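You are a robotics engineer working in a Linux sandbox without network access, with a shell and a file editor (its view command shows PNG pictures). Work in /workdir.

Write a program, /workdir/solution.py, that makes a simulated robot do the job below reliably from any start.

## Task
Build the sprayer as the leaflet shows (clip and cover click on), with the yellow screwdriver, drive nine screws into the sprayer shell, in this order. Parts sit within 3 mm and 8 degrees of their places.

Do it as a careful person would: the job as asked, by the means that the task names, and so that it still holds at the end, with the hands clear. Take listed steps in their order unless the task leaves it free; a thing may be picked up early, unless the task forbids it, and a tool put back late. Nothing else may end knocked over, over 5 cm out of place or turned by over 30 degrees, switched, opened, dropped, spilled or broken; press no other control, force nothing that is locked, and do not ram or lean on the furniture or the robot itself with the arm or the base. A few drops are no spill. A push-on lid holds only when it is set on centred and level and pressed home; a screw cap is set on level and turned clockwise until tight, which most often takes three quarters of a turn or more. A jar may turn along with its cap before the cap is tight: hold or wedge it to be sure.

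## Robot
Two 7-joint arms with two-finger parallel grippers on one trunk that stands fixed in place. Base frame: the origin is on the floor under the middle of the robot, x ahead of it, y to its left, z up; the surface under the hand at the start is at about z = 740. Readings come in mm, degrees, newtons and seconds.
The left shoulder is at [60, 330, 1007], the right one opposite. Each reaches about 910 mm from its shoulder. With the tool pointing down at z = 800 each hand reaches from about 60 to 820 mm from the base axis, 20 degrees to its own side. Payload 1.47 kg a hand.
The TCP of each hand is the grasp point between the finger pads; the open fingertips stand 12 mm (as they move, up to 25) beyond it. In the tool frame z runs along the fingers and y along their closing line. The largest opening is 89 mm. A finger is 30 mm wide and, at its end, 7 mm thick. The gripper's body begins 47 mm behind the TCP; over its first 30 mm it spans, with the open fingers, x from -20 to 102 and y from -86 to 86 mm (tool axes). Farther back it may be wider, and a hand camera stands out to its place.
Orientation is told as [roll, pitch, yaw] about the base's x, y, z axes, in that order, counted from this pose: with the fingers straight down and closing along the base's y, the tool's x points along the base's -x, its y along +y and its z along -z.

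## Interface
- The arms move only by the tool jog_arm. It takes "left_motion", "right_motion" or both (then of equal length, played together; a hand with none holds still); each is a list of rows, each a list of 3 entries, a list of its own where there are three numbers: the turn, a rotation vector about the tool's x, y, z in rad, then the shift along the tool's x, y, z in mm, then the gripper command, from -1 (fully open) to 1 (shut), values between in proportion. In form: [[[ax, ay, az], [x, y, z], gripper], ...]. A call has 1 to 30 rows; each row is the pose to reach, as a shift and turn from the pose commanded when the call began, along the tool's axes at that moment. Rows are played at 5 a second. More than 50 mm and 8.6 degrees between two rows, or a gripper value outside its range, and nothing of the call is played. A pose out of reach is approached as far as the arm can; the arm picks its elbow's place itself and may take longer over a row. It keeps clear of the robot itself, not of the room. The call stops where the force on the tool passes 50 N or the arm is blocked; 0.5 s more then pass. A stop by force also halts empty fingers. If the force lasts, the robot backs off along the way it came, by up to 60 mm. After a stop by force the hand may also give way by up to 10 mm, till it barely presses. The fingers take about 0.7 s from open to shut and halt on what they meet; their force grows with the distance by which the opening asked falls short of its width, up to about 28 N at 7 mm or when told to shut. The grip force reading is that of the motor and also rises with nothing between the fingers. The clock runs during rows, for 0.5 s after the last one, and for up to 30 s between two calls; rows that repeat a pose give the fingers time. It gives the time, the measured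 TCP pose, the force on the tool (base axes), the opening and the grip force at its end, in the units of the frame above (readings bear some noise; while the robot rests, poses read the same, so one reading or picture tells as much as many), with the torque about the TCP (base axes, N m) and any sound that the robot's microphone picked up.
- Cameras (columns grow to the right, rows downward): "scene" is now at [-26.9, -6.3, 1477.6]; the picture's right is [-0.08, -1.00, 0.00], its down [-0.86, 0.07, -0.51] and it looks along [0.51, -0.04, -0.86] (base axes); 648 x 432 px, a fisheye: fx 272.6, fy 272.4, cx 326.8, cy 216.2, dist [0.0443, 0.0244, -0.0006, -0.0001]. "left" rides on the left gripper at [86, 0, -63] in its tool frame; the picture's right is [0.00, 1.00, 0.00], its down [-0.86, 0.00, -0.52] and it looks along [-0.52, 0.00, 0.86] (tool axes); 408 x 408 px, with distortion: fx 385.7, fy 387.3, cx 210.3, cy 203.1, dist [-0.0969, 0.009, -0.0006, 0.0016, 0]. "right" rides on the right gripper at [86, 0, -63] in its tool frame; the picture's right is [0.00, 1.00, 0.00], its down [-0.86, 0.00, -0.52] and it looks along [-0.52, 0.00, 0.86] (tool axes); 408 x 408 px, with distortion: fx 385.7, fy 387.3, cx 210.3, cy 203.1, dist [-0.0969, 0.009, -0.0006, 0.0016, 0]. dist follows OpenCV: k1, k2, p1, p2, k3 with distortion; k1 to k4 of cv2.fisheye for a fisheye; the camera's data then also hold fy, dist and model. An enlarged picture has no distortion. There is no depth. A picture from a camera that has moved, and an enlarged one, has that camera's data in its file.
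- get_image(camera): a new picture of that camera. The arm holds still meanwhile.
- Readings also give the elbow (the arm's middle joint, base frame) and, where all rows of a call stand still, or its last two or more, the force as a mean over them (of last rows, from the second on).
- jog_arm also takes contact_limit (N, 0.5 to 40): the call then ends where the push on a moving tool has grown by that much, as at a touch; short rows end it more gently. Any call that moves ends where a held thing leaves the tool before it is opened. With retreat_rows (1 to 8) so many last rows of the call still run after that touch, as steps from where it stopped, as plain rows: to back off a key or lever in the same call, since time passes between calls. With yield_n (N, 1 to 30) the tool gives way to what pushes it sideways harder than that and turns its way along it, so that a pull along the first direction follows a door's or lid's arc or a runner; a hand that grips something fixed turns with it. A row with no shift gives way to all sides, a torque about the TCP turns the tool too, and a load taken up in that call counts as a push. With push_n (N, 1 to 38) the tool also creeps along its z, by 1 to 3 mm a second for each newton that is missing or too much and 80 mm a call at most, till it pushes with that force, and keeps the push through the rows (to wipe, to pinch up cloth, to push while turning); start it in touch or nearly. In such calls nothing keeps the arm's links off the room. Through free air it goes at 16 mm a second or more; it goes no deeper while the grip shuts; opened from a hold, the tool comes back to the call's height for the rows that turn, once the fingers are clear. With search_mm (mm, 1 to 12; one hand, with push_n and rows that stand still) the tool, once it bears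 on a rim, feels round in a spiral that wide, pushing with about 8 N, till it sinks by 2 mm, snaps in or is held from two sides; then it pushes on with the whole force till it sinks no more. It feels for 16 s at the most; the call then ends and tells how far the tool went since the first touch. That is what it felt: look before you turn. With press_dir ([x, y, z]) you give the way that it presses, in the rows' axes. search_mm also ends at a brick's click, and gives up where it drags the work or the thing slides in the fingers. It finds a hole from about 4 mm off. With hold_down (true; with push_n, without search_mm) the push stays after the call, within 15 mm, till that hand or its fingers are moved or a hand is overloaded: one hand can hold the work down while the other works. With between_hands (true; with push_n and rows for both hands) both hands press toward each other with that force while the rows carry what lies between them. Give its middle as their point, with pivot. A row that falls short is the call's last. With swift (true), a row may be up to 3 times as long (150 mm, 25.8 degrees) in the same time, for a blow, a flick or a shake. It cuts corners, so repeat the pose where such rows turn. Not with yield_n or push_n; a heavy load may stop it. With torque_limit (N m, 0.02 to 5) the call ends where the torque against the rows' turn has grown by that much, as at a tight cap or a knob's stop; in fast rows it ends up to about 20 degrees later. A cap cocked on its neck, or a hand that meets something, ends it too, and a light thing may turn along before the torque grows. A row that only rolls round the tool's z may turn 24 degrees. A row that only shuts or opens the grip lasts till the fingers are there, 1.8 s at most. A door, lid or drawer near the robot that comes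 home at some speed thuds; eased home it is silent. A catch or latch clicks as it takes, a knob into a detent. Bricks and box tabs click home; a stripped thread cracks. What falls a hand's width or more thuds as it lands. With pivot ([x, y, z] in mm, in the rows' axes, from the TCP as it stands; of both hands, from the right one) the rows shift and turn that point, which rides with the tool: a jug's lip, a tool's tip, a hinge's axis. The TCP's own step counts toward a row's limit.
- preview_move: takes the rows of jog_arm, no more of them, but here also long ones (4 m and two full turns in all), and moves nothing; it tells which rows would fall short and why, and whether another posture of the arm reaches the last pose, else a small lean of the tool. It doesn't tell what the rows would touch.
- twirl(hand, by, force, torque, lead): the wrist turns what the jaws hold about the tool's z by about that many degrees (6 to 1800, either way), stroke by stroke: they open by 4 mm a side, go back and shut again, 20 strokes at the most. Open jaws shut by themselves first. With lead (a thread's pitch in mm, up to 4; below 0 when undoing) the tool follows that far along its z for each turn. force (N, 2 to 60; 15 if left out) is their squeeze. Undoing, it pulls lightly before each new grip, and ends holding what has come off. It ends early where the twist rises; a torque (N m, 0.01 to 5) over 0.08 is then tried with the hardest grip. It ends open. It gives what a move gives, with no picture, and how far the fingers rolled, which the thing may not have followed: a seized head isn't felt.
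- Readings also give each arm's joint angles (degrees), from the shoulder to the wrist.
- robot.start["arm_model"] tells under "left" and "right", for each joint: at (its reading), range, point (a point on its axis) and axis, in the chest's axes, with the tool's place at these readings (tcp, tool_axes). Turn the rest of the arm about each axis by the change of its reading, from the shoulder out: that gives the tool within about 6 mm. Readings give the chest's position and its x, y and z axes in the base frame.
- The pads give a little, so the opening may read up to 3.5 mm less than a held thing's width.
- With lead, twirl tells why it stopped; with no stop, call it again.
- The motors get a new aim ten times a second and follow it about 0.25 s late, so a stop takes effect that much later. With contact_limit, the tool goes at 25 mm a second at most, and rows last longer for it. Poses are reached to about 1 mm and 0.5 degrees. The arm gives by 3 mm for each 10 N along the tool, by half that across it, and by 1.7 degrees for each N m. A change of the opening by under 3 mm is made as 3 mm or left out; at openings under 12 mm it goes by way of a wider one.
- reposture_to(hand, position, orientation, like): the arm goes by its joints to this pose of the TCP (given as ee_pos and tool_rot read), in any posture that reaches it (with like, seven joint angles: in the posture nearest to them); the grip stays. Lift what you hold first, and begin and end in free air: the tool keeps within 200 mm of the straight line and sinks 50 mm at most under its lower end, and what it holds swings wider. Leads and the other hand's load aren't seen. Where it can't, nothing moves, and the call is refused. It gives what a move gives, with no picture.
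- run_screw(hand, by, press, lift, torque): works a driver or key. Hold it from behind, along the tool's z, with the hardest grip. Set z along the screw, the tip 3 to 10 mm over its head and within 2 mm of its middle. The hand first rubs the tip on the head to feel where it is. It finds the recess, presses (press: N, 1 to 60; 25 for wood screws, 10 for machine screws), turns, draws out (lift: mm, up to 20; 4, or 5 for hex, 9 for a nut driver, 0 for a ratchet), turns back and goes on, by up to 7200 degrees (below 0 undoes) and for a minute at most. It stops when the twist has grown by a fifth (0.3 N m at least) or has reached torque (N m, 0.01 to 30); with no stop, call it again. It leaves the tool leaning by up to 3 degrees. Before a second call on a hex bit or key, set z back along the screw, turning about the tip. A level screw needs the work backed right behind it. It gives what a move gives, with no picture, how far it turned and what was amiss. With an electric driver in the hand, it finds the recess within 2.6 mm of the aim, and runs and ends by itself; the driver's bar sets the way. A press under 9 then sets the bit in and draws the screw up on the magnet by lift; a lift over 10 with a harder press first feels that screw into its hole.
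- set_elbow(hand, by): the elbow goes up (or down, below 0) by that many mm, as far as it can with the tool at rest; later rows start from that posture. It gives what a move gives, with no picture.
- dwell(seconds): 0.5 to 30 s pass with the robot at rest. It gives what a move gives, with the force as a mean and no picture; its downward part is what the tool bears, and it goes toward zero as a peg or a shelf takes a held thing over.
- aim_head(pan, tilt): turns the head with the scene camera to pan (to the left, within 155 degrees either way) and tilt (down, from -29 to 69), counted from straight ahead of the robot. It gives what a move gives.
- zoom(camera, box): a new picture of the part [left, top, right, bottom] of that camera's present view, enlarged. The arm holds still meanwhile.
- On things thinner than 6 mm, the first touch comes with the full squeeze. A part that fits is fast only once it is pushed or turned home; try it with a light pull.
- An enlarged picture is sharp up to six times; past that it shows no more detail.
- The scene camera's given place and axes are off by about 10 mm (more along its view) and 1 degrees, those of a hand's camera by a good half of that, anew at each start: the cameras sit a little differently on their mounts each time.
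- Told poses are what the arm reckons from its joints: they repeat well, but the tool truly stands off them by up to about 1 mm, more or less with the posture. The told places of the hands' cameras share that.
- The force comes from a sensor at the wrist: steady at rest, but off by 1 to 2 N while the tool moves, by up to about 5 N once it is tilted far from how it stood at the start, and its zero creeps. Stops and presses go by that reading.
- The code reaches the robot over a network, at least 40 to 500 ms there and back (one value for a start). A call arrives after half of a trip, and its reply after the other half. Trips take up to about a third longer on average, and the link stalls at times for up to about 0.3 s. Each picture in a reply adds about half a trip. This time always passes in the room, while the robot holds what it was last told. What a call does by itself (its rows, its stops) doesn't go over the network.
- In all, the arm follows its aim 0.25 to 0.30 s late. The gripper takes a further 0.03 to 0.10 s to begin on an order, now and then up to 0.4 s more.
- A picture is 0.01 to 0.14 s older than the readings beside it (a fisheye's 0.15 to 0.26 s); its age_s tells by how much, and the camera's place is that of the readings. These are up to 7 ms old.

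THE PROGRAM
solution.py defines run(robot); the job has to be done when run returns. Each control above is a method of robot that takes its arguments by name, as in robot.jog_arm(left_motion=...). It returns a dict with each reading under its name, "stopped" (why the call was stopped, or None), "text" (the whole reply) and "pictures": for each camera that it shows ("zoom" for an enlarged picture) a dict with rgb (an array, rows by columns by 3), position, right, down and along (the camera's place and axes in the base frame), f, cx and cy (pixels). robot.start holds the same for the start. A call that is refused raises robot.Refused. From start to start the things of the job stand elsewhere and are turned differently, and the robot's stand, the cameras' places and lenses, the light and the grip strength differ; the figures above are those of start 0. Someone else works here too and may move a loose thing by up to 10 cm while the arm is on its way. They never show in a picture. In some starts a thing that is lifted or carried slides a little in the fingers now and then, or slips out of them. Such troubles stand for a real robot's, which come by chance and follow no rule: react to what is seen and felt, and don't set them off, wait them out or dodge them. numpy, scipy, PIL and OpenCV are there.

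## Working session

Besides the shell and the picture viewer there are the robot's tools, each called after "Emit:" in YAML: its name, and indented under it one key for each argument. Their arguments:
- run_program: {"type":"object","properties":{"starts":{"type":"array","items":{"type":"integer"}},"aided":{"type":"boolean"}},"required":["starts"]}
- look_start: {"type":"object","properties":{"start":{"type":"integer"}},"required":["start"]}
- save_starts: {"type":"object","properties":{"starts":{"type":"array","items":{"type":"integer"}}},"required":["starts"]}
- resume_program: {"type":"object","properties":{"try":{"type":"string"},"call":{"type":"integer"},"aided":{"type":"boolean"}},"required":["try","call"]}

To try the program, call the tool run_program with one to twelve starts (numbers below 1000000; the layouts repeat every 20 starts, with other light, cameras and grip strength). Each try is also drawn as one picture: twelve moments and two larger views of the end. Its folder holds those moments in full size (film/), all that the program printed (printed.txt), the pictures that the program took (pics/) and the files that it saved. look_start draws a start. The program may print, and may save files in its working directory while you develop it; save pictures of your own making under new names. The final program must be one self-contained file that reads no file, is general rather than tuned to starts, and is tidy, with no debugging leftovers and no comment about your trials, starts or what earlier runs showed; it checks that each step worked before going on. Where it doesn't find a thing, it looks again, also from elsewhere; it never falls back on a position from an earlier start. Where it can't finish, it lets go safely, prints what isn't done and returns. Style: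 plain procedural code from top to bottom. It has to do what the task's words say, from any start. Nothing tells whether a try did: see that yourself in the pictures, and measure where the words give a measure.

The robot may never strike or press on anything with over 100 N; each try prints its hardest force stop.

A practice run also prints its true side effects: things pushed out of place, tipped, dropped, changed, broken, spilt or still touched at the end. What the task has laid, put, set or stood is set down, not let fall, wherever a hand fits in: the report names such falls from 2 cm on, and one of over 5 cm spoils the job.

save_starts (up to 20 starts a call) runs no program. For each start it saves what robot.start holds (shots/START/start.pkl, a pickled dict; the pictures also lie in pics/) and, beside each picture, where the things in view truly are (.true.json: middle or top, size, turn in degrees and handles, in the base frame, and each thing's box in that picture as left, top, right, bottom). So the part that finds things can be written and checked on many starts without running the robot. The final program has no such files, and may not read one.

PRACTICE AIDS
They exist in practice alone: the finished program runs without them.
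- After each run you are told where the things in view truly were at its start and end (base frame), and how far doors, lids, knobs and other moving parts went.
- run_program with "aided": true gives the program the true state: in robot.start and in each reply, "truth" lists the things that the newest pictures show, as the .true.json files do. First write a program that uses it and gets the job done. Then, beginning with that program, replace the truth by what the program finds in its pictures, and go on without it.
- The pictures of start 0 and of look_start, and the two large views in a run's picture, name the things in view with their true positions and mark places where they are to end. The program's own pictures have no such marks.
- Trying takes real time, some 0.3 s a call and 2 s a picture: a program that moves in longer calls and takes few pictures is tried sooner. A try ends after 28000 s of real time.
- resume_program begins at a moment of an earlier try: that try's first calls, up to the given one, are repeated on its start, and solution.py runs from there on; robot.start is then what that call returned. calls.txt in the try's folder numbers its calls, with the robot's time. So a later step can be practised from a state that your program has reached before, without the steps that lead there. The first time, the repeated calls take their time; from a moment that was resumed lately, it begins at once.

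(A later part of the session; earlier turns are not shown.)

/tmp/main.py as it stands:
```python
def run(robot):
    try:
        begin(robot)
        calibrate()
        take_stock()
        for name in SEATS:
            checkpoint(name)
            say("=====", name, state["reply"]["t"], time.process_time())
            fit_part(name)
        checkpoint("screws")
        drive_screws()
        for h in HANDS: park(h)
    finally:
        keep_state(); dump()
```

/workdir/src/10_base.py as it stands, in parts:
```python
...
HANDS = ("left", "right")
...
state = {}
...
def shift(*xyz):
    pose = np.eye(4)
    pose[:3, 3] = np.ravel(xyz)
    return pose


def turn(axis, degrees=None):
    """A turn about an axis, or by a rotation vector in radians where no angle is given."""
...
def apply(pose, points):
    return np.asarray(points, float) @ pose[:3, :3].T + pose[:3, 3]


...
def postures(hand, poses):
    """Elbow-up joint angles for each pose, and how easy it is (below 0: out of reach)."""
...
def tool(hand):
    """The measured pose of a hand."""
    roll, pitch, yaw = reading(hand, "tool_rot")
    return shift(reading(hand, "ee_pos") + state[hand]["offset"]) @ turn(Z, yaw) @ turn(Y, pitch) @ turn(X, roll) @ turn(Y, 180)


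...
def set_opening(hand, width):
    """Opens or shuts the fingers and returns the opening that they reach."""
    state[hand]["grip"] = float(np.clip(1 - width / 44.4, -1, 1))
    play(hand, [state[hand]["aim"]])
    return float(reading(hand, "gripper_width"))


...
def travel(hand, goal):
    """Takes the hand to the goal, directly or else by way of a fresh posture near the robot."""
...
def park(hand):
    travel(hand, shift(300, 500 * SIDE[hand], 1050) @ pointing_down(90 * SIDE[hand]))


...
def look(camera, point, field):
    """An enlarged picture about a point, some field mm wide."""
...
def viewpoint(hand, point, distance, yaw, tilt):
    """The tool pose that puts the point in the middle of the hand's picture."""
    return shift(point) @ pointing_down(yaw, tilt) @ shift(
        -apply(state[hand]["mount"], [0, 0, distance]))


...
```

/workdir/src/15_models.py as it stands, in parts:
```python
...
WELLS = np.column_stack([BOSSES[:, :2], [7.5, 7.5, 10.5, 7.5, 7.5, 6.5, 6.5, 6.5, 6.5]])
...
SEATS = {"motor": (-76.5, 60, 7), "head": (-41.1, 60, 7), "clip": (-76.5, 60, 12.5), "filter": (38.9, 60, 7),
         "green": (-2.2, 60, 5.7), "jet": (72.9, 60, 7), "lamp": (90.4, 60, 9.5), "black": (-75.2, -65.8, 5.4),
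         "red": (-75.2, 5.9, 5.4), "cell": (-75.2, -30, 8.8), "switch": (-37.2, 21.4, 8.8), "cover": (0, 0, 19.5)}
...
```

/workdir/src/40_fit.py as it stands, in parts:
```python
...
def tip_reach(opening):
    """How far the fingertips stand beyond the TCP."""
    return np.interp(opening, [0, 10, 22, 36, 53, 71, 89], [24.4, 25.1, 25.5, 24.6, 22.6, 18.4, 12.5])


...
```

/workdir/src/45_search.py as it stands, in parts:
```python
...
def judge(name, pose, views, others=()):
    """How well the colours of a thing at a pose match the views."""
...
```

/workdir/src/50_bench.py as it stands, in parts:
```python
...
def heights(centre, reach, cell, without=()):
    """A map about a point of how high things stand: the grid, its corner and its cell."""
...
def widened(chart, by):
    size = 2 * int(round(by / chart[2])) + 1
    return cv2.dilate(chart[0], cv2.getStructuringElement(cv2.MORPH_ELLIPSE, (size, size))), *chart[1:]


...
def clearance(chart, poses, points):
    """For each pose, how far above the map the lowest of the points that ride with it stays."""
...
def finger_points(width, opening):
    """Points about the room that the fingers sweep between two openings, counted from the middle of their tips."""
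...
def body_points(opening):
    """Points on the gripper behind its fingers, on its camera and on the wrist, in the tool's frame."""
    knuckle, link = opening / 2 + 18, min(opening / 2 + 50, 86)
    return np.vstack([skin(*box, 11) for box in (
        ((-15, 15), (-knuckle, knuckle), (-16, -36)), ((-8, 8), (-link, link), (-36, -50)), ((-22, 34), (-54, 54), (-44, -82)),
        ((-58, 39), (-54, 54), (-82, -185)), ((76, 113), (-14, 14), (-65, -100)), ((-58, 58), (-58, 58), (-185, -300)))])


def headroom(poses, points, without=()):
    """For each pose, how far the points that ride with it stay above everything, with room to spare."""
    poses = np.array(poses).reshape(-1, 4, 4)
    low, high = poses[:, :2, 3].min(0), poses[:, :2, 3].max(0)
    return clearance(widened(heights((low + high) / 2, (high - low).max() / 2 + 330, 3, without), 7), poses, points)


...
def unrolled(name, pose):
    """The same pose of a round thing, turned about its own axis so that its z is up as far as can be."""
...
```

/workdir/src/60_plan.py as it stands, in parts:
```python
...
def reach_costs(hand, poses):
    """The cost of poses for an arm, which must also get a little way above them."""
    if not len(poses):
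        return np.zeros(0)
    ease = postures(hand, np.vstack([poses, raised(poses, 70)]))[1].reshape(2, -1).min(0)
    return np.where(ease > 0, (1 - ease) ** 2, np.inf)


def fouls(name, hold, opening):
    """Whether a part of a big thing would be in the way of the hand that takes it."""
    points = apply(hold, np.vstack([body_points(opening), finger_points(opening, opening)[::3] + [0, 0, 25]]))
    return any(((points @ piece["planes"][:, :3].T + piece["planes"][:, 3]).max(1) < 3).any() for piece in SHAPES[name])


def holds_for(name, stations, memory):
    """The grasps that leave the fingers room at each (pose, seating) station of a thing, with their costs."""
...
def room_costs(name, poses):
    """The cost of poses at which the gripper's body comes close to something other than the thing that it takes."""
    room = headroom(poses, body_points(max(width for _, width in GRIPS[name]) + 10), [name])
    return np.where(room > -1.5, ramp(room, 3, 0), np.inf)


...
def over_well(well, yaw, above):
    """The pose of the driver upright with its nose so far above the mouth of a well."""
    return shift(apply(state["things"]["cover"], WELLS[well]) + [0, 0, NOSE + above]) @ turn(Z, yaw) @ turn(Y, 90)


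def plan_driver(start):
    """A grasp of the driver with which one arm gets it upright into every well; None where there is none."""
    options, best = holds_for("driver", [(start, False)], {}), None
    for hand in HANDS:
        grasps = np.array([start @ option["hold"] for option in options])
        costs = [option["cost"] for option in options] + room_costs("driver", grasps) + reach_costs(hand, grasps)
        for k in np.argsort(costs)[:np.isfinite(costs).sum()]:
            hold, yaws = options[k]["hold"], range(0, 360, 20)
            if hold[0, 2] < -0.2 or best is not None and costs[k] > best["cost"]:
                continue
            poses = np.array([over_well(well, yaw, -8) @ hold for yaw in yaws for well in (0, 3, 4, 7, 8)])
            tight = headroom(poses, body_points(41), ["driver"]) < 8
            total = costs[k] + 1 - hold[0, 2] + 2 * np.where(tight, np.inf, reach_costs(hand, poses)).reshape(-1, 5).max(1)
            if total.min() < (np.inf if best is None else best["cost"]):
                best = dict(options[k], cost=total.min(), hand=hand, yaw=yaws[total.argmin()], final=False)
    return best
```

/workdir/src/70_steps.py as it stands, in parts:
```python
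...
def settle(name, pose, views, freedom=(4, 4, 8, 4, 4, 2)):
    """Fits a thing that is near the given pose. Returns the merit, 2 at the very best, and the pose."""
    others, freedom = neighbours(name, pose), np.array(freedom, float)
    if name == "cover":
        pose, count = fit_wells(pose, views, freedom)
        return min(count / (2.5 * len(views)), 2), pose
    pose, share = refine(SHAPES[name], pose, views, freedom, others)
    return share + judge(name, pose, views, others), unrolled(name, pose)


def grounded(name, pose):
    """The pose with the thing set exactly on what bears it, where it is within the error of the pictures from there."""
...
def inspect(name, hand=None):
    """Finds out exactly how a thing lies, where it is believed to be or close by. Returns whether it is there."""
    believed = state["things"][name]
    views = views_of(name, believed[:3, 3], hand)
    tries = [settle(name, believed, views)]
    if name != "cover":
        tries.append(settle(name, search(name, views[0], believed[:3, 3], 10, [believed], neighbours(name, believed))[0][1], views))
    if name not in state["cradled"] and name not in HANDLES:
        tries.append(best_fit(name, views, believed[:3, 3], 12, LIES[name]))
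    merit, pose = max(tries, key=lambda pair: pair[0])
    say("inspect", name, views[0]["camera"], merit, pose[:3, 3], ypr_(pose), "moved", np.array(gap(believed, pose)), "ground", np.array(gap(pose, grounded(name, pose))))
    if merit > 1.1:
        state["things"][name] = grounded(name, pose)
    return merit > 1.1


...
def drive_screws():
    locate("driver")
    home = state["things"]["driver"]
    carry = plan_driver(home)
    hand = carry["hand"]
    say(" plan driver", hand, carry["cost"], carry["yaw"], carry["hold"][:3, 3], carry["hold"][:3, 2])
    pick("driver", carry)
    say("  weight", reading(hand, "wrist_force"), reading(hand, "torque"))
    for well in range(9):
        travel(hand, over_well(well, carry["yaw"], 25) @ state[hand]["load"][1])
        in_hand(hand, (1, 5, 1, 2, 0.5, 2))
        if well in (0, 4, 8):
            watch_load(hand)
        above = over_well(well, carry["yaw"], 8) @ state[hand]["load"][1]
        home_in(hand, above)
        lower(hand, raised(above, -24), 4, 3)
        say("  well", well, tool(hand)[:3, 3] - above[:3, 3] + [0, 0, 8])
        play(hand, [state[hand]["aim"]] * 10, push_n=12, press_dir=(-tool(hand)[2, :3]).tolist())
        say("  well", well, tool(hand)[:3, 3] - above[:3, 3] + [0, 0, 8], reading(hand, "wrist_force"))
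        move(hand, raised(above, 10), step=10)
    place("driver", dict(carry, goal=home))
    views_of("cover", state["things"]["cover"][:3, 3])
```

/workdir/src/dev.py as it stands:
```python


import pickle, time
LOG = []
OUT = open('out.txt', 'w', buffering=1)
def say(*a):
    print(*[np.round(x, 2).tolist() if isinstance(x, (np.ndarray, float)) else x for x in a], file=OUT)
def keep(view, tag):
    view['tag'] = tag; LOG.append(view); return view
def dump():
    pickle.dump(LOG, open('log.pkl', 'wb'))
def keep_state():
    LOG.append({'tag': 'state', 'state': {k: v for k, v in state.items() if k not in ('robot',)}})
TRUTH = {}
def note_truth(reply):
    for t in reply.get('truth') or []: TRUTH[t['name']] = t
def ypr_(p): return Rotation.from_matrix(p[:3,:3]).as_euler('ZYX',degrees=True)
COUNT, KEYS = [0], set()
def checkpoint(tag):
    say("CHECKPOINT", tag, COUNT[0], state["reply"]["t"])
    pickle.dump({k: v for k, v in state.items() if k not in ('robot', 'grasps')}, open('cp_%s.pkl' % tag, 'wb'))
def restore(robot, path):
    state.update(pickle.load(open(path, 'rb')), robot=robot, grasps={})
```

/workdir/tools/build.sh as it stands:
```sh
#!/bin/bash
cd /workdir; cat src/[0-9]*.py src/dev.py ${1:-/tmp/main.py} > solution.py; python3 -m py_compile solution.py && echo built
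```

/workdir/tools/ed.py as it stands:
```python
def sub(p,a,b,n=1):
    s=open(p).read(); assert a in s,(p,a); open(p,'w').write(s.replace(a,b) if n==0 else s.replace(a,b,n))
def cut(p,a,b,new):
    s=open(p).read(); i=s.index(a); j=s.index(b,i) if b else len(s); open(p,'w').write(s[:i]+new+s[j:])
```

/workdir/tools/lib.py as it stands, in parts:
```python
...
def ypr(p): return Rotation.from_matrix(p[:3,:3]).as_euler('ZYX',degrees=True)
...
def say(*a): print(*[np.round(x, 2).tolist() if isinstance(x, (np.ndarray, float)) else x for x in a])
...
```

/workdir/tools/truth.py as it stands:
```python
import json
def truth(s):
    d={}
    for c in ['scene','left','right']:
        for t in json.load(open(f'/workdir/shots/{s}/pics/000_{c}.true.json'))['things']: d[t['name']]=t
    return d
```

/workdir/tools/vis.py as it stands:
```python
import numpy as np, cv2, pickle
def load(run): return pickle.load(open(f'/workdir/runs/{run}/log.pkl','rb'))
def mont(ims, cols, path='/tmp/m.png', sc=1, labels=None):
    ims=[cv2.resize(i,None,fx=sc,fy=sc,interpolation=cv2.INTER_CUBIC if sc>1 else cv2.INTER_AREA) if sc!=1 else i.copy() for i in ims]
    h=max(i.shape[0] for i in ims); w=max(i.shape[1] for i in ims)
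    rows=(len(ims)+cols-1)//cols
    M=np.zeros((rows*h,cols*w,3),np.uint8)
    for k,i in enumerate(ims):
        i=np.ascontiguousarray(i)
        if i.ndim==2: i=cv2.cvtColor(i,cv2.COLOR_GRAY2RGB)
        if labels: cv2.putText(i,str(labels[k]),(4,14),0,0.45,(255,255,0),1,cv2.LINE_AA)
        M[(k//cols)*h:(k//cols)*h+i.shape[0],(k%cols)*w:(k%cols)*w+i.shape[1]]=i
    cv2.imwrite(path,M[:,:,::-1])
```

```bash
cd /workdir && cat > /tmp/t3.py <<'EOF'
exec(open('/workdir/tools/lib.py').read())
import time,warnings; warnings.simplefilter('ignore')
state.update(load('018_start0')[-1]['state']); state['grasps']={}
start=state['things']['driver']
options=holds_for('driver',[(start,False)],{})
grasps=np.array([start@o['hold'] for o in options])
rc=room_costs('driver',grasps); r=[reach_costs(h,grasps) for h in HANDS]
for k,o in enumerate(options): print(round(o['cost'],2),o['hold'][:3,3],o['hold'][:3,2],o['hold'][:3,0],rc[k],r[0][k],r[1][k])
hold=options[0]['hold']
for th in (0,20,30,45,60):
  hold=shift(-20,0,0)@turn(Y,180-th)
  for flip in (0,180):
    print('phi',th,flip,hold[:3,2])
    for hand in HANDS:
        out=[]
        for yaw in range(0,360,20):
            poses=np.array([over_well(w,yaw,-8)@hold@turn(Z,flip) for w in (0,3,4,7,8)])
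            j,e=postures(hand,poses); room=headroom(poses,body_points(41),['driver'])
            out.append('%4.1f%s'%(max(e.min(),-1),'*' if room.min()<8 else ' '))
        print('  ',hand[0],''.join(out))
EOF
python3 /tmp/t3.py
```

```text
1.21 [-25.8    0.    12.44] [ 0.42  0.   -0.91] [-0.91  0.   -0.42] inf inf inf
1.21 [-25.8    0.    12.44] [ 0.42  0.   -0.91] [0.91 0.   0.42] inf inf inf
1.12 [-25.04   0.    13.84] [ 0.34  0.   -0.94] [-0.94  0.   -0.34] inf inf 0.9539332628886166
1.12 [-25.04   0.    13.84] [ 0.34  0.   -0.94] [0.94 0.   0.34] inf inf 0.9543323179561825
1.05 [-23.81   0.    14.23] [ 0.26  0.   -0.97] [-0.97  0.   -0.26] inf inf 0.3282579362096921
1.05 [-23.81   0.    14.23] [ 0.26  0.   -0.97] [0.97 0.   0.26] inf inf 0.32850970893165143
1.0 [-22.73   0.    15.49] [ 0.17  0.   -0.98] [-0.98  0.   -0.17] inf inf 0.3106854757130161
1.0 [-22.56   0.    14.5 ] [ 0.17  0.   -0.98] [0.98 0.   0.17] inf inf 0.026971897349246814
0.95 [-21.46   0.    16.66] [ 0.09  0.   -1.  ] [-1.    0.   -0.09] inf inf 0.43151232319642324
0.95 [-21.11   0.    12.68] [ 0.09  0.   -1.  ] [1.   0.   0.09] inf inf 0.0
0.93 [-20.     0.    18.73] [ 0.  0. -1.] [-1.  0. -0.] inf inf 0.5330066367217023
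0.93 [-20.     0.    10.73] [ 0.  0. -1.] [1. 0. 0.] inf inf 0.0
0.95 [-19.06   0.    10.69] [-0.09  0.   -1.  ] [-1.    0.    0.09] inf inf 0.6261654601344618
0.95 [-19.06   0.    10.69] [-0.09  0.   -1.  ] [ 1.    0.   -0.09] inf inf 0.0
1.0 [-17.62   0.    13.52] [-0.17  0.   -0.98] [-0.98  0.    0.17] inf inf 0.6964820995095885
1.0 [-17.44   0.    14.5 ] [-0.17  0.   -0.98] [ 0.98  0.   -0.17] inf inf 0.0
1.05 [-16.71   0.    12.29] [-0.26  0.   -0.97] [-0.97  0.    0.26] inf inf 0.7408911527833204
1.05 [-16.45   0.    13.26] [-0.26  0.   -0.97] [ 0.97  0.   -0.26] inf inf 0.06849327909888414
1.12 [-15.3   0.   12.9] [-0.34  0.   -0.94] [-0.94  0.    0.34] inf inf 0.8958474476060845
1.12 [-15.65   0.    11.96] [-0.34  0.   -0.94] [ 0.94  0.   -0.34] inf inf 0.8556040441541597
1.21 [-14.2    0.    12.44] [-0.42  0.   -0.91] [-0.91  0.    0.42] inf inf inf
1.21 [-14.2    0.    12.44] [-0.42  0.   -0.91] [ 0.91  0.   -0.42] inf inf inf
phi 0 0 [ 0.  0. -1.]
   l -1.0*-1.0*-1.0*-1.0* 0.5*-0.2 -1.0 -1.0 -1.0 -0.4  0.2 -1.0 -1.0 -1.0 -1.0 -1.0*-1.0*-1.0*
   r -1.0*-1.0*-1.0*-1.0*-1.0*-1.0 -1.0  0.4 -0.3 -1.0 -1.0 -1.0 -0.7  0.1  0.7 -1.0*-1.0*-1.0*
phi 0 180 [ 0.  0. -1.]
   l -1.0*-1.0*-1.0*-1.0* 0.5*-0.2*-1.0*-1.0*-1.0*-0.4* 0.2*-1.0*-1.0*-1.0*-1.0*-1.0*-1.0*-1.0*
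   r -1.0*-1.0*-1.0*-1.0*-1.0*-1.0*-1.0* 0.4*-0.3*-1.0*-1.0*-1.0*-0.7* 0.1* 0.7*-1.0*-1.0*-1.0*
phi 20 0 [ 0.34  0.   -0.94]
   l -1.0*-1.0*-1.0*-1.0* 0.7*-0.1 -1.0 -1.0 -1.0 -0.1  0.3 -1.0 -1.0 -1.0 -1.0 -1.0*-1.0*-1.0*
   r -1.0*-1.0*-1.0*-1.0*-1.0*-1.0  0.3  0.6 -0.1 -1.0 -1.0 -1.0 -0.6  0.2  0.9  0.3*-1.0*-1.0*
phi 20 180 [ 0.34  0.   -0.94]
   l -1.0*-1.0*-1.0*-1.0* 0.7*-0.1 -1.0 -1.0 -1.0 -0.1  0.3 -1.0 -1.0 -1.0 -1.0 -1.0*-1.0*-1.0*
   r -1.0*-1.0*-1.0*-1.0*-1.0*-1.0  0.3  0.6 -0.1 -1.0 -1.0 -1.0 -0.6  0.2  0.9  0.3*-1.0*-1.0*
phi 30 0 [ 0.5   0.   -0.87]
   l -1.0*-1.0*-1.0*-1.0* 0.7  0.0 -1.0 -1.0 -1.0 -0.2  0.3 -1.0 -1.0 -1.0 -1.0 -1.0 -1.0*-1.0*
   r -1.0*-1.0*-1.0*-1.0*-1.0 -1.0  0.5  0.8  0.1 -1.0 -1.0 -1.0 -0.4  0.4  1.0  0.5 -1.0*-1.0*
phi 30 180 [ 0.5   0.   -0.87]
   l -1.0*-1.0*-1.0*-1.0* 0.7  0.0 -1.0 -1.0 -1.0 -0.2  0.3 -1.0 -1.0 -1.0 -1.0 -1.0 -1.0*-1.0*
   r -1.0*-1.0*-1.0*-1.0*-1.0 -1.0  0.5  0.8  0.1 -1.0 -1.0 -1.0 -0.4  0.4  1.0  0.5 -1.0*-1.0*
phi 45 0 [ 0.71  0.   -0.71]
   l -1.0*-1.0*-1.0*-1.0* 0.4  0.3 -1.0 -1.0 -1.0 -0.1 -1.0 -1.0 -1.0 -1.0 -1.0 -1.0 -1.0*-1.0*
   r -1.0*-1.0*-1.0*-1.0*-1.0 -1.0  0.8  1.0  0.3 -1.0 -1.0 -1.0 -0.1  0.9  1.0  0.7 -1.0*-1.0*
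phi 45 180 [ 0.71  0.   -0.71]
   l -1.0*-1.0*-1.0*-1.0* 0.4  0.3 -1.0 -1.0 -1.0 -0.1 -1.0 -1.0 -1.0 -1.0 -1.0 -1.0 -1.0*-1.0*
   r -1.0*-1.0*-1.0*-1.0*-1.0 -1.0  0.8  1.0  0.3 -1.0 -1.0 -1.0 -0.1  0.9  1.0  0.7 -1.0*-1.0*
phi 60 0 [ 0.87  0.   -0.5 ]
   l -1.0 -1.0 -1.0 -1.0 -1.0  0.6 -0.0 -0.3  0.1  0.5 -1.0 -1.0 -1.0 -1.0 -1.0 -1.0 -1.0 -1.0 
   r -1.0 -1.0 -1.0 -1.0 -1.0 -1.0  0.9  1.0  0.5 -0.1 -0.3 -0.3  0.1  0.8  1.0  0.9 -1.0 -1.0 
phi 60 180 [ 0.87  0.   -0.5 ]
   l -1.0*-1.0*-1.0*-1.0 -1.0  0.6 -0.0 -0.6  0.1  0.5 -1.0 -1.0 -1.0 -1.0 -1.0 -1.0 -1.0 -1.0*
   r -1.0*-1.0*-1.0*-1.0 -1.0 -1.0  0.9  1.0  0.5 -0.1 -0.3 -0.3  0.1  0.8  1.0  0.9 -1.0 -1.0*
```

View /workdir/runs/018_start0/film.png

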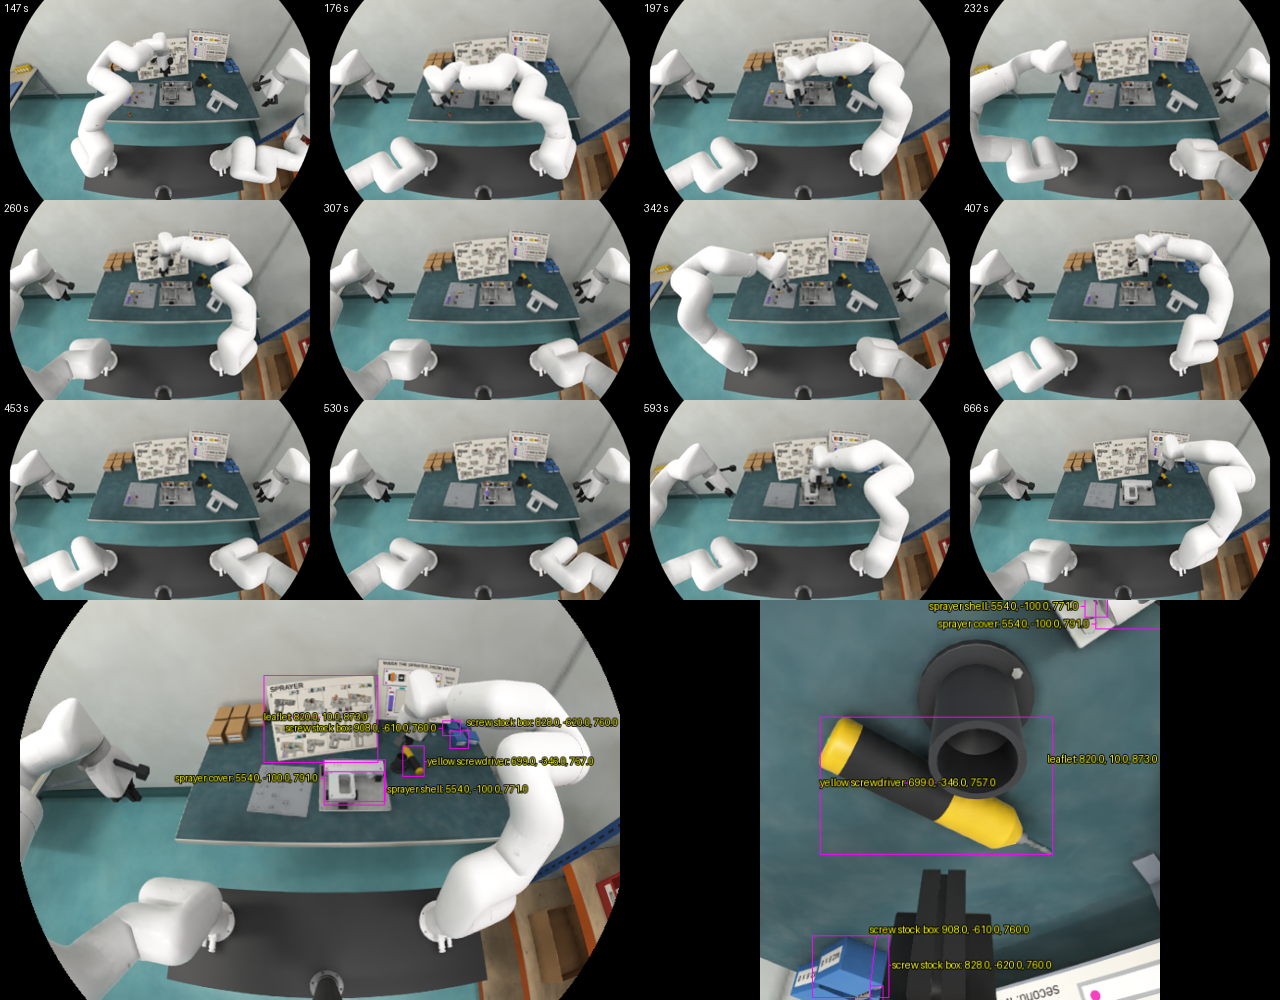

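```bash
cd /workdir && cat > /tmp/e4.py <<'EOF'
exec(open('/workdir/tools/ed.py').read())
p='src/60_plan.py'
cut(p,'def plan_driver(',None,'''def driver_hold(along, lean, depth):
    """A hold on the driver's side, leaning towards the nose, with the hand's camera towards the rear end."""
    return shift(along, 0, 0) @ turn(Y, 180 - lean) @ shift(0, 0, depth - tip_reach(34))


def upright_cost(hand, hold):
    """The cost for an arm of getting the driver upright into all wells, and the best yaw for that."""
    yaws = range(0, 360, 10)
    poses = np.array([over_well(well, yaw, above) @ hold for yaw in yaws for well, above in ((0, -8), (3, -8), (7, -8), (8, -8), (4, 30))])
    ease = postures(hand, poses)[1]
    costs = np.where((ease > 0.1) & (headroom(poses, body_points(34), ["driver"]) > 5), 3 * (1 - ease) ** 2, np.inf)
    costs = costs.reshape(len(yaws), -1).max(1)
    return costs.min(), yaws[costs.argmin()]


def driver_grasps(start):
    """The side grasps that have room on the driver as it lies, with their costs. It is round, so the hand may roll about it."""
    grid = np.array(np.meshgrid(np.arange(-56, 21, 6.0), np.arange(-10, 26, 5.0), [6, 9, 13], [0, -10, 10, -20, 20])).reshape(4, -1).T
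    holds = np.array([driver_hold(*row[:3]) for row in grid])
    grasps = np.array([start @ turn(X, roll) for roll in grid[:, 3]]) @ holds
    chart = widened(heights(start[:3, 3], 130, 0.5, ["driver"]), 1.5)
    free = clearance(chart, grasps @ shift(0, 0, tip_reach(34)), finger_points(34, 41)) > 1
    costs = np.abs(grid - [-20, 20, 13, 0]) @ [0.03, 0.01, 0.08, 0.03] + room_costs("driver", grasps)
    return [{"cost": costs[k], "hold": holds[k], "lean": grid[k, 1], "start": start @ turn(X, grid[k, 3]), "width": 34, "drop": 0}
            for k in np.nonzero(free & np.isfinite(costs))[0]]


def plan_driver(start):
    """A grasp of the driver with which one arm gets it upright into every well; None where there is none."""
    options, best = driver_grasps(start), None
    for hand in HANDS:
        upright = {lean: upright_cost(hand, driver_hold(-20, lean, 10))[0] for lean in {option["lean"] for option in options}}
        costs = reach_costs(hand, np.array([option["start"] @ option["hold"] for option in options]))
        costs += [option["cost"] + upright[option["lean"]] for option in options]
        for k in np.argsort(costs)[:min(np.isfinite(costs).sum(), 5)]:
            cost, yaw = upright_cost(hand, options[k]["hold"])
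            cost += costs[k] - upright[options[k]["lean"]]
            if cost < (np.inf if best is None else best["cost"]):
                best = dict(options[k], cost=cost, hand=hand, yaw=yaw, final=False)
    return best
''')
p='src/70_steps.py'
sub(p,'''    hand = carry["hand"]
    say(" plan driver"''','''    hand = carry["hand"]
    home = state["things"]["driver"] = carry["start"]
    say(" plan driver"''')
sub(p,'''    return share + judge(name, pose, views, others), unrolled(name, pose)''','''    return share + judge(name, pose, views, others), pose''')
sub(p,'''        state["things"][name] = grounded(name, pose)''','''        state["things"][name] = grounded(name, unrolled(name, pose))''')
EOF
python3 /tmp/e4.py
cat > /tmp/t3.py <<'EOF'
exec(open('/workdir/tools/lib.py').read())
import time,warnings; warnings.simplefilter('ignore')
state.update(load('018_start0')[-1]['state']); state['grasps']={}
start=state['things']['driver']
t=time.time(); c=plan_driver(start); print(time.time()-t,c, ypr(c['start']))
print(fouls('driver',c['hold'],44))
for s in (21,23,24,25,26,27,28,29,30):
    state.clear(); state.update(pickle.load(open(f'/tmp/st{s}.pkl','rb'))); state['grasps']={}
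    for n in SEATS: state['things'][n]=state['things']['shell']@shift(SEATS[n])
    start=state['things']['driver']
    c=plan_driver(start); print(s,start[:3,3],ypr(start),state['things']['shell'][:3,3], c and (c['hand'],round(c['cost'],2),c['yaw'],c['lean'],c['hold'][:3,3],ypr(c['start'])[2]), len(driver_grasps(start)))
EOF
python3 /tmp/t3.py
```

```text
1.2808785438537598 {'cost': np.float64(0.8185596707692682), 'hold': array([[ -0.98,   0.  ,   0.17, -22.73],
       [  0.  ,   1.  ,   0.  ,   0.  ],
       [ -0.17,   0.  ,  -0.98,  15.49],
       [  0.  ,   0.  ,   0.  ,   1.  ]]), 'lean': np.float64(10.0), 'start': array([[   0.96,   -0.26,    0.05,  699.27],
       [   0.27,    0.95,   -0.17, -346.3 ],
       [  -0.  ,    0.17,    0.98,  757.  ],
       [   0.  ,    0.  ,    0.  ,    1.  ]]), 'width': 34, 'drop': 0, 'hand': 'right', 'yaw': 290, 'final': False} [15.4  0.  10. ]
False
21 [ 634.23 -293.9   756.88] [179.1   -0.09   0.  ] [418.97 -39.23 772.02] ('right', np.float64(0.09), 130, np.float64(15.0), array([-23.04,   0.  ,  11.33]), np.float64(0.0)) 429
23 [ 473.52 -351.94  761.  ] [40.94 -3.68 -0.  ] [ 553.02 -199.41  771.65] ('right', np.float64(0.47), 280, np.float64(-5.0), array([-18.98,   0.  ,  11.68]), np.float64(-3.1805546814635168e-15)) 892
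24 [ 371.32 -211.07  758.55] [-8.17 -4.43  0.  ] [ 502.84 -200.45  771.65] ('right', np.float64(0.93), 110, np.float64(-5.0), array([-18.98,   0.  ,  11.68]), np.float64(7.951386703658792e-16)) 576
25 [ 716.44 -335.    755.69] [64.22 -0.03  0.  ] [502.97 -99.72 771.65] ('right', np.float64(0.17), 290, np.float64(5.0), array([-21.02,   0.  ,  11.68]), np.float64(0.0)) 507
26 [ 726.29 -262.08  756.86] [139.35   0.12   0.  ] [ 553.69 -149.05  771.65] ('right', np.float64(1.13), 280, np.float64(5.0), array([ 8.98,  0.  , 11.68]), np.float64(0.0)) 85
27 [ 712.93 -224.83  757.09] [-100.2     0.09    0.  ] [553.79 -99.34 771.65] ('right', np.float64(1.02), 130, np.float64(-5.0), array([-0.98,  0.  , 11.68]), np.float64(0.0)) 78
28 [ 495.42 -233.44  756.59] [121.16  -0.08  -0.  ] [ 652.69 -150.03  771.65] ('right', np.float64(0.59), 140, np.float64(25.0), array([-26.65,   0.  ,  14.25]), np.float64(-1.2722218725854067e-14)) 558
29 [675.6  -53.63 755.78] [66.88 -0.37 -0.  ] [503.06   0.97 771.65] ('right', np.float64(0.52), 140, np.float64(10.0), array([-22.73,   0.  ,  15.49]), np.float64(-6.3611093629270335e-15)) 91
30 [ 429.11 -212.88  755.79] [-87.21  -0.41   0.  ] [ 553.64 -149.57  771.65] ('right', np.float64(0.67), 280, np.float64(10.0), array([-23.25,   0.  ,  18.44]), np.float64(0.0)) 156
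```

```bash
cd /workdir && cat > /tmp/main_s.py <<'EOF'
def run(robot):
    try:
        restore(robot, '/workdir/runs/018_start0/cp_screws.pkl')
        drive_screws()
        for h in HANDS: park(h)
    finally:
        keep_state(); dump()
EOF
tools/build.sh /tmp/main_s.py; grep -n " 658\.5" runs/018_start0/calls.txt
```

```text
built
437:437 658.5 s jog_arm
```

Emit:
resume_program:
  try: "018_start0"
  call: 438

```text
start 0: the program ran to its end; ended at 847 s after 105 calls; force stops 0; side effects: none; picture: runs/019_start0/film.png
truly, at the start (base frame, mm): pump motor middle [628.0, 226.0, 760.0], turned -107.0 degrees; pump head middle [517.0, 357.0, 753.0], turned 29.0 degrees; green circuit board middle [612.0, 91.0, 763.0], turned -96.0 degrees; line filter middle [562.0, 233.0, 758.0], turned -107.0 degrees; brass jet middle [554.0, 162.0, 755.0], turned 85.0 degrees; blue lamp board middle [547.0, 94.0, 761.0], turned -96.0 degrees; red contact middle [509.0, 192.0, 762.0], turned -96.0 degrees; black contact middle [459.0, 197.0, 762.0], turned -96.0 degrees; sprayer cell middle [489.0, 250.0, 757.0], turned -96.0 degrees; teal micro switch middle [400.0, -25.0, 750.0], turned 58.0 degrees; orange motor clip middle [373.0, 224.0, 746.0], turned 131.0 degrees; sprayer cover middle [447.0, -427.0, 753.0], turned -128.0 degrees; yellow screwdriver middle [699.0, -346.0, 757.0], turned -75.0 degrees; sprayer shell middle [553.0, -100.0, 771.0], turned -90.0 degrees; grey parts board middle [544.0, 166.0, 749.0], turned -96.0 degrees; leaflet middle [819.0, 9.0, 873.0], turned -79.0 degrees
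truly, at the end (base frame, mm): sprayer cover middle [553.0, -100.0, 791.0], turned -90.0 degrees; yellow screwdriver middle [699.0, -346.0, 757.0], turned -74.0 degrees; sprayer shell middle [553.0, -100.0, 771.0], turned -90.0 degrees
```

```bash
cd /workdir && cat runs/019_start0/out.txt | cut -c1-220
```

```text
inspect driver right 1.67 [698.95, -345.42, 756.94] [15.62, -0.08, 1.84] moved [2.99, 1.85] ground [0.06, 1.85]
 plan driver right 0.82 290 [-22.73, 0.0, 15.49] [0.17, 0.0, -0.98]
   NEW KEYS [('left_mean force', [-0.17, 0.34, -0.05]), ('right_mean force', [0.7, -0.48, -0.26])]
  hover 1.83 [0.74, -0.25, -0.0] 0.06
    home [-0.69, -0.4, -0.41] 0.13
   lower 5 False off [0.39, 0.5, -0.79] F [0.5, -0.6, -0.5]
  width 34.3 34 28.2 [-0.5, -0.9, -0.4] off [0.29, 0.4, -0.59]
   in hand driver 0.86 0.81380725 [-0.34, -0.7, -0.0] [-0.02, -0.2, 0.11]
  weight [0.2, -0.4, -3.2] [0.04, 0.04, 0.0]
   in hand driver 0.94 0.7195825 [-0.67, -0.62, 0.07] [0.03, -0.16, 0.41]
   NEW KEYS [("left joints allow a turn about the tool's z of", [120.0, -230.0])]
   watch driver 2.0 0.77 [-2.94, -1.29, -1.35] [0.44, -0.67, 0.3]
    home [0.73, 0.61, 1.75] 0.33
    home [0.83, -0.49, 1.35] 0.23
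    home [-0.37, -0.19, 0.15] 0.53
   lower 4 True off [0.37, -0.81, 7.95] F [-1.0, -0.7, -2.1]
  well 0 [0.37, -0.81, -8.05]
  well 0 [1.27, -0.71, -9.25] [-2.2, -4.0, 10.0]
short 8.03 0.22 0 3
   in hand driver 0.88 0.5414883 [1.49, 0.05, 0.56] [-0.07, 0.68, -0.15]
    home [-0.67, -0.5, -0.45] 0.19
   lower 4 True off [0.27, -0.7, 7.75] F [-0.5, -0.5, -0.5]
  well 1 [0.27, -0.7, -8.25]
  well 1 [0.77, -0.3, -8.65] [-2.3, -2.9, 9.1]
short 6.81 0.13 0 3
   in hand driver 0.85 0.7845163 [1.21, -0.01, 0.13] [-0.09, 0.56, -0.18]
    home [0.37, 0.01, -1.15] 0.17
   lower 4 True off [-0.27, -0.41, 7.85] F [-0.8, -0.6, -2.6]
  well 2 [-0.27, -0.41, -8.15]
  well 2 [1.13, -0.61, -8.85] [-1.2, -3.3, 9.5]
short 7.2 0.2 0 3
   in hand driver 0.85 0.79573965 [1.08, -0.13, 0.38] [-0.1, 0.47, -0.22]
    home [-0.24, -0.19, 0.25] 0.12
   lower 4 True off [0.24, -0.21, 7.95] F [-0.9, -0.8, -0.5]
  well 3 [0.24, -0.21, -8.05]
  well 3 [0.84, -0.71, -9.15] [-0.8, -2.0, 9.4]
short 6.21 0.35 0 3
   in hand driver 0.88 0.67142296 [1.2, 0.04, 0.73] [-0.11, 0.5, -0.19]
   watch driver 2.04 0.88 [0.15, -0.14, 0.07] [0.71, -0.02, 0.03]
    home [0.09, -1.24, 0.31] 0.37
   lower 4 True off [-0.39, 1.14, 15.49] F [-1.1, -0.3, -1.0]
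  well 4 [-0.39, 1.14, -0.51]
  well 4 [0.01, 1.34, -1.61] [-4.4, -2.1, 8.1]
   in hand driver 0.83 0.50457436 [1.38, 0.17, -0.34] [-0.16, 0.73, -0.38]
    home [0.5, 0.4, 1.01] 0.18
   lower 4 True off [0.2, -0.7, 7.49] F [-0.7, -0.7, -0.9]
  well 5 [0.2, -0.7, -8.51]
  well 5 [0.6, -0.7, -8.71] [-2.1, -3.0, 9.7]
   in hand driver 0.84 0.5498609 [1.21, -0.25, -0.47] [-0.15, 0.71, -0.38]
    home [0.5, 0.1, 0.01] 0.17
   lower 4 True off [-0.2, -0.1, 7.39] F [-0.7, -0.8, -1.0]
  well 6 [-0.2, -0.1, -8.61]
  well 6 [-0.1, -0.3, -8.71] [-1.6, -2.5, 8.7]
   in hand driver 0.87 0.5337872 [1.55, 0.04, -0.65] [-0.16, 0.79, -0.48]
    home [-0.3, 0.13, 0.71] 0.27
   lower 4 True off [0.4, 0.47, 14.59] F [-0.5, -0.8, -3.6]
  well 7 [0.4, 0.47, -1.41]
  well 7 [1.2, -0.23, -8.81] [-2.7, -3.7, 10.5]
   in hand driver 0.87 0.5425435 [0.99, -0.2, -0.37] [-0.15, 0.69, -0.44]
reposture left [131.2, -30.3, -85.9, 119.7, -17.2, 38.8, -29.2] [28.78, 0.17, 8.03, 118.73, 31.29, 42.33, -62.95] [466.06, -45.06, 1006.96]
   -> [36.7, 0.2, 0.1, 118.9, 31.9, 42.2, -63.5] (np.float64(0.9868849660311892), np.float64(0.24603717118301638))
   watch driver 1.87 0.92 [0.15, 0.36, -0.16] [-0.12, 0.02, -0.27]
    home [0.33, -0.02, 1.24] 0.18
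   lower 4 True off [-0.23, -0.48, 7.76] F [-0.7, -0.6, -3.7]
  well 8 [-0.23, -0.48, -8.24]
  well 8 [0.07, -0.48, -8.44] [-2.3, -3.2, 10.2]
   in hand driver 0.94 0.8060178 [-0.37, -0.17, 0.14] [-0.12, 0.4, -0.23]
    home [0.31, 0.17, 0.07] 0.34
   lower 3 True off [0.19, -0.77, 3.43] F [0.2, -0.7, -3.3]
   placed [0.16, -0.69, 0.44]
```

```bash
cd /workdir && cat > /tmp/t4.py <<'EOF'
exec(open('/workdir/tools/lib.py').read())
L=load('019_start0')
print([ (v['tag'],v.get('camera')) for v in L])
c=[v for v in L if v['tag']=='cover']
w=[v for v in L if v['tag']=='watch driver']
print(c[0]['rgb'].shape)
mont([v['rgb'] for v in c+w[:4]],3,sc=1)
EOF
python3 /tmp/t4.py; cat runs/019_start0/printed.txt | tail
```

```text
[('driver', 'right'), ('driver', 'right'), ('driver', 'right'), ('driver', 'right'), ('driver', 'right'), ('watch driver', 'left'), ('watch driver', 'left'), ('driver', 'right'), ('driver', 'right'), ('driver', 'right'), ('driver', 'right'), ('watch driver', 'left'), ('watch driver', 'left'), ('driver', 'right'), ('driver', 'right'), ('driver', 'right'), ('driver', 'right'), ('watch driver', 'left'), ('watch driver', 'left'), ('driver', 'right'), ('cover', 'right'), ('cover', 'right'), ('state', None)]
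(408, 408, 3)
```

View /tmp/m.png

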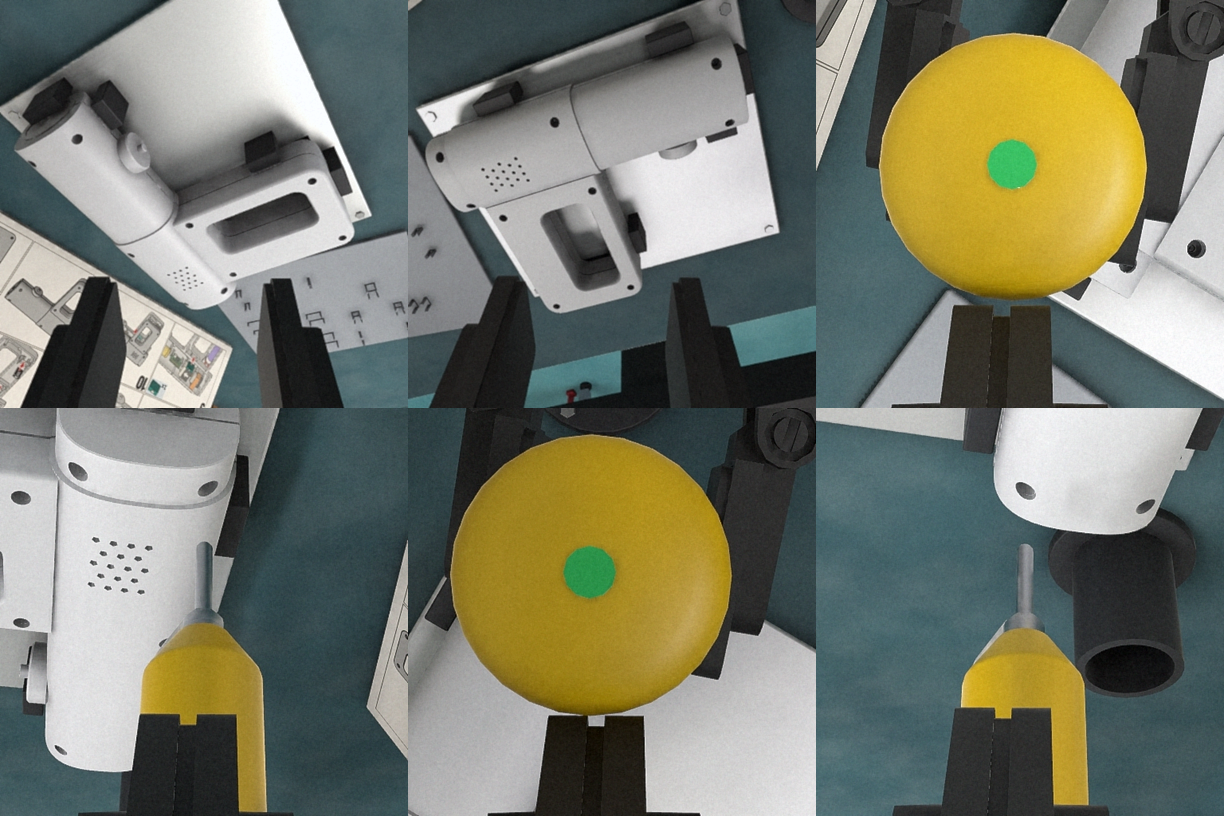

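```bash
cd /workdir && cat > /tmp/main_x.py <<'EOF'
def run(robot):
    try:
        restore(robot, '/workdir/runs/018_start0/cp_screws.pkl')
        state['reply']=robot.start
        for h in HANDS: state[h]['aim']=tool(h); state[h]['grip']=-1.0
        h='right'
        set_opening(h,89)
        for k in range(9):
            p=apply(state['things']['cover'],WELLS[k])
            poses=np.array([viewpoint(h,p,170,yaw,31) for yaw in range(0,360,30)])
            e=postures(h,poses)[1]+0*headroom(poses,body_points(89))
            travel(h,poses[np.argmax(e-np.abs(np.arange(12)-9)*0.01)])
            keep(look(h,p,25),'well')
        r=robot.get_image(camera='scene')
        say(r.get('truth'))
    finally:
        keep_state(); dump()
EOF
tools/build.sh /tmp/main_x.py; tail -1 runs/019_start0/calls.txt
```

```text
built
543 847.3 s jog_arm
```

Emit:
resume_program:
  try: "019_start0"
  call: 543
  aided: true

```text
start 0: the program ran to its end; ended at 866 s after 20 calls; force stops 0; side effects: none; picture: runs/020_start0/film.png
truly, at the start (base frame, mm): pump motor middle [628.0, 226.0, 760.0], turned -107.0 degrees; pump head middle [517.0, 357.0, 753.0], turned 29.0 degrees; green circuit board middle [612.0, 91.0, 763.0], turned -96.0 degrees; line filter middle [562.0, 233.0, 758.0], turned -107.0 degrees; brass jet middle [554.0, 162.0, 755.0], turned 85.0 degrees; blue lamp board middle [547.0, 94.0, 761.0], turned -96.0 degrees; red contact middle [509.0, 192.0, 762.0], turned -96.0 degrees; black contact middle [459.0, 197.0, 762.0], turned -96.0 degrees; sprayer cell middle [489.0, 250.0, 757.0], turned -96.0 degrees; teal micro switch middle [400.0, -25.0, 750.0], turned 58.0 degrees; orange motor clip middle [373.0, 224.0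, 746.0], turned 131.0 degrees; sprayer cover middle [447.0, -427.0, 753.0], turned -128.0 degrees; yellow screwdriver middle [699.0, -346.0, 757.0], turned -75.0 degrees; sprayer shell middle [553.0, -100.0, 771.0], turned -90.0 degrees; grey parts board middle [544.0, 166.0, 749.0], turned -96.0 degrees; leaflet middle [819.0, 9.0, 873.0], turned -79.0 degrees
truly, at the end (base frame, mm): sprayer cover middle [553.0, -100.0, 791.0], turned -90.0 degrees; yellow screwdriver middle [699.0, -346.0, 757.0], turned -74.0 degrees; sprayer shell middle [553.0, -100.0, 771.0], turned -90.0 degrees; grey parts board middle [544.0, 166.0, 749.0], turned -96.0 degrees; leaflet middle [820.0, 10.0, 873.0], turned -79.0 degrees
```

```bash
cd /workdir && cut -c1-1500 runs/020_start0/out.txt; cat > /tmp/t4.py <<'EOF'
exec(open('/workdir/tools/lib.py').read())
L=load('020_start0')
mont([v['rgb'] for v in L if v['tag']=='well'],5,sc=0.7,labels=list(range(9)))
EOF
python3 /tmp/t4.py
```

```text
[{'name': 'sprayer cover', 'centre': [553.0, -100.0, 791.0], 'size': [222.0, 185.0, 27.0], 'yaw': -90.0, 'tilt': 0, 'foot_top_z': [778.0, 805.0]}, {'name': 'yellow screwdriver', 'centre': [699.0, -346.0, 757.0], 'size': [34.0, 34.0, 182.0], 'yaw': -74.0, 'tilt': 90, 'foot_top_z': [740.0, 774.0]}, {'name': 'sprayer shell', 'centre': [553.0, -100.0, 771.0], 'size': [222.0, 185.0, 41.0], 'yaw': -90.0, 'tilt': 0, 'foot_top_z': [751.0, 792.0]}, {'name': 'grey parts board', 'centre': [544.0, 166.0, 749.0], 'size': [220.0, 225.0, 18.0], 'yaw': -96.0, 'tilt': 0, 'foot_top_z': [740.0, 758.0]}, {'name': 'leaflet', 'centre': [820.0, 10.0, 873.0], 'size': [420.0, 193.0, 265.0], 'yaw': -79.0, 'tilt': 0, 'foot_top_z': [740.0, 1005.0]}]
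```

View /tmp/m.png

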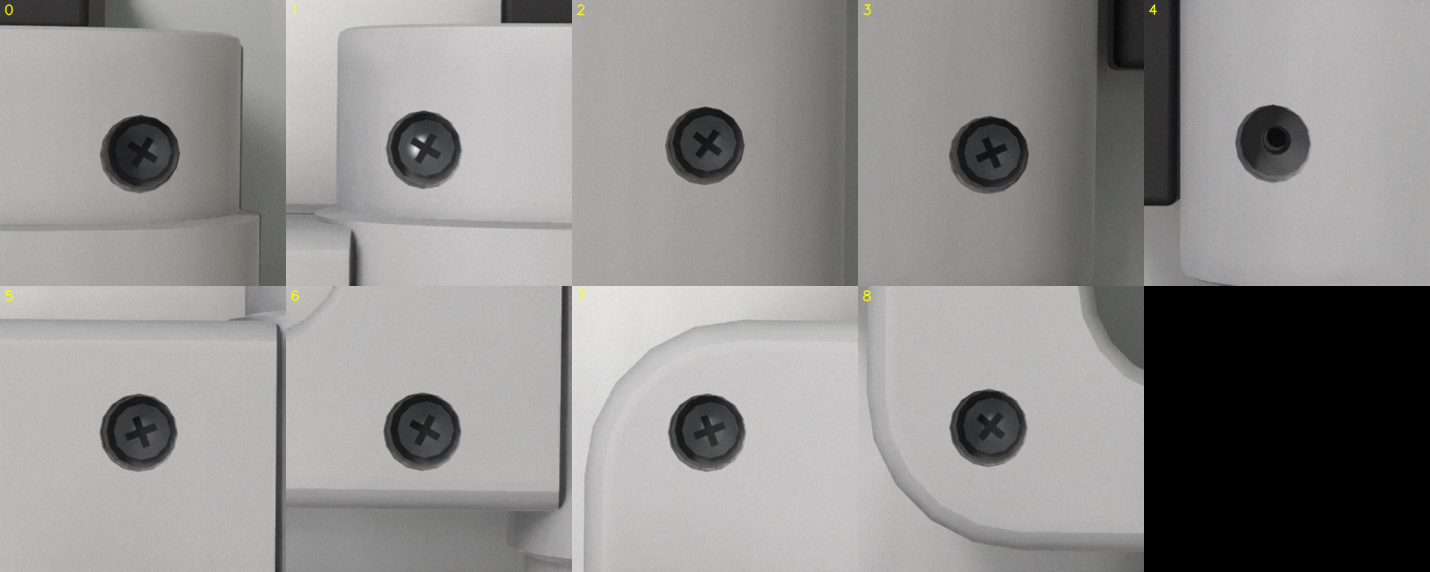

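```bash
cd /workdir && ls pics | head -30; ls runs; cat > /tmp/t4.py <<'EOF'
exec(open('/workdir/tools/lib.py').read())
L=load('013_start21')
print([ (v['tag'],v.get('camera')) for v in L])
from truth import truth
print(truth(1)['sprayer shell'])
EOF
python3 /tmp/t4.py; ls runs/013_start21/pics | head -80 | tr '\n' ' '
```

```text
002_start0
003_start0
004_start1
004_start12
004_start14
004_start17
004_start19
004_start2
004_start3
004_start4
004_start7
004_start9
005_start0
006_start0
007_start0
008_start11
008_start17
009_start0
009_start1
009_start18
010_start7
011_start0
012_start0
013_start21
013_start22
013_start23
013_start24
013_start25
013_start26
013_start27
013_start28
013_start29
013_start30
014_start0
015_start0
016_start0
017_start0
018_start0
019_start0
020_start0
[('survey', 'scene'), ('survey', 'scene'), ('survey', 'scene'), ('survey', 'scene'), ('survey', 'scene'), ('survey', 'scene'), ('survey', 'scene'), ('survey', 'scene'), ('survey', 'scene'), ('survey', 'scene'), ('head', 'right'), ('head', 'right'), ('clip', 'left'), ('clip', 'left'), ('switch', 'left'), ('switch', 'left'), ('green', 'left'), ('green', 'left'), ('lamp', 'left'), ('lamp', 'left'), ('cover', 'right'), ('cover', 'right'), ('driver', 'right'), ('driver', 'right'), ('state', None)]
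{'name': 'sprayer shell', 'centre': [419.0, -39.0, 771.0], 'size': [222.0, 185.0, 41.0], 'yaw': 148.0, 'tilt': 3, 'foot_top_z': [746.0, 797.0], 'box': [133, -16, 378, 206]}
000_left.json 000_left.png 000_right.json 000_right.png 000_scene.json 000_scene.png 005_scene.json 005_scene.png 006_zoom.json 006_zoom.png 007_zoom.json 007_zoom.png 008_zoom.json 008_zoom.png 009_zoom.json 009_zoom.png 010_zoom.json 010_zoom.png 011_zoom.json 011_zoom.png 012_zoom.json 012_zoom.png 013_zoom.json 013_zoom.png 014_zoom.json 014_zoom.png 015_zoom.json 015_zoom.png 018_zoom.json 018_zoom.png 019_zoom.json 019_zoom.png 020_zoom.json 020_zoom.png 021_zoom.json 021_zoom.png 023_zoom.json 023_zoom.png 024_zoom.json 024_zoom.png 025_zoom.json 025_zoom.png 026_zoom.json 026_zoom.png 029_zoom.json 029_zoom.png 030_zoom.json 030_zoom.png 031_zoom.json 031_zoom.png 032_zoom.json 032_zoom.png 034_zoom.json 034_zoom.png 035_zoom.json 035_zoom.png 036_zoom.json 036_zoom.png 037_zoom.json 037_zoom.png 040_zoom.json 040_zoom.png 041_zoom.json 041_zoom.png 042_zoom.json 042_zoom.png 043_zoom.json 043_zoom.png 045_zoom.json 045_zoom.png 046_zoom.json 046_zoom.png 047_zoom.json 047_zoom.png 048_zoom.json 048_zoom.png 057_zoom.json 057_zoom.png 058_zoom.json 058_zoom.png 
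```

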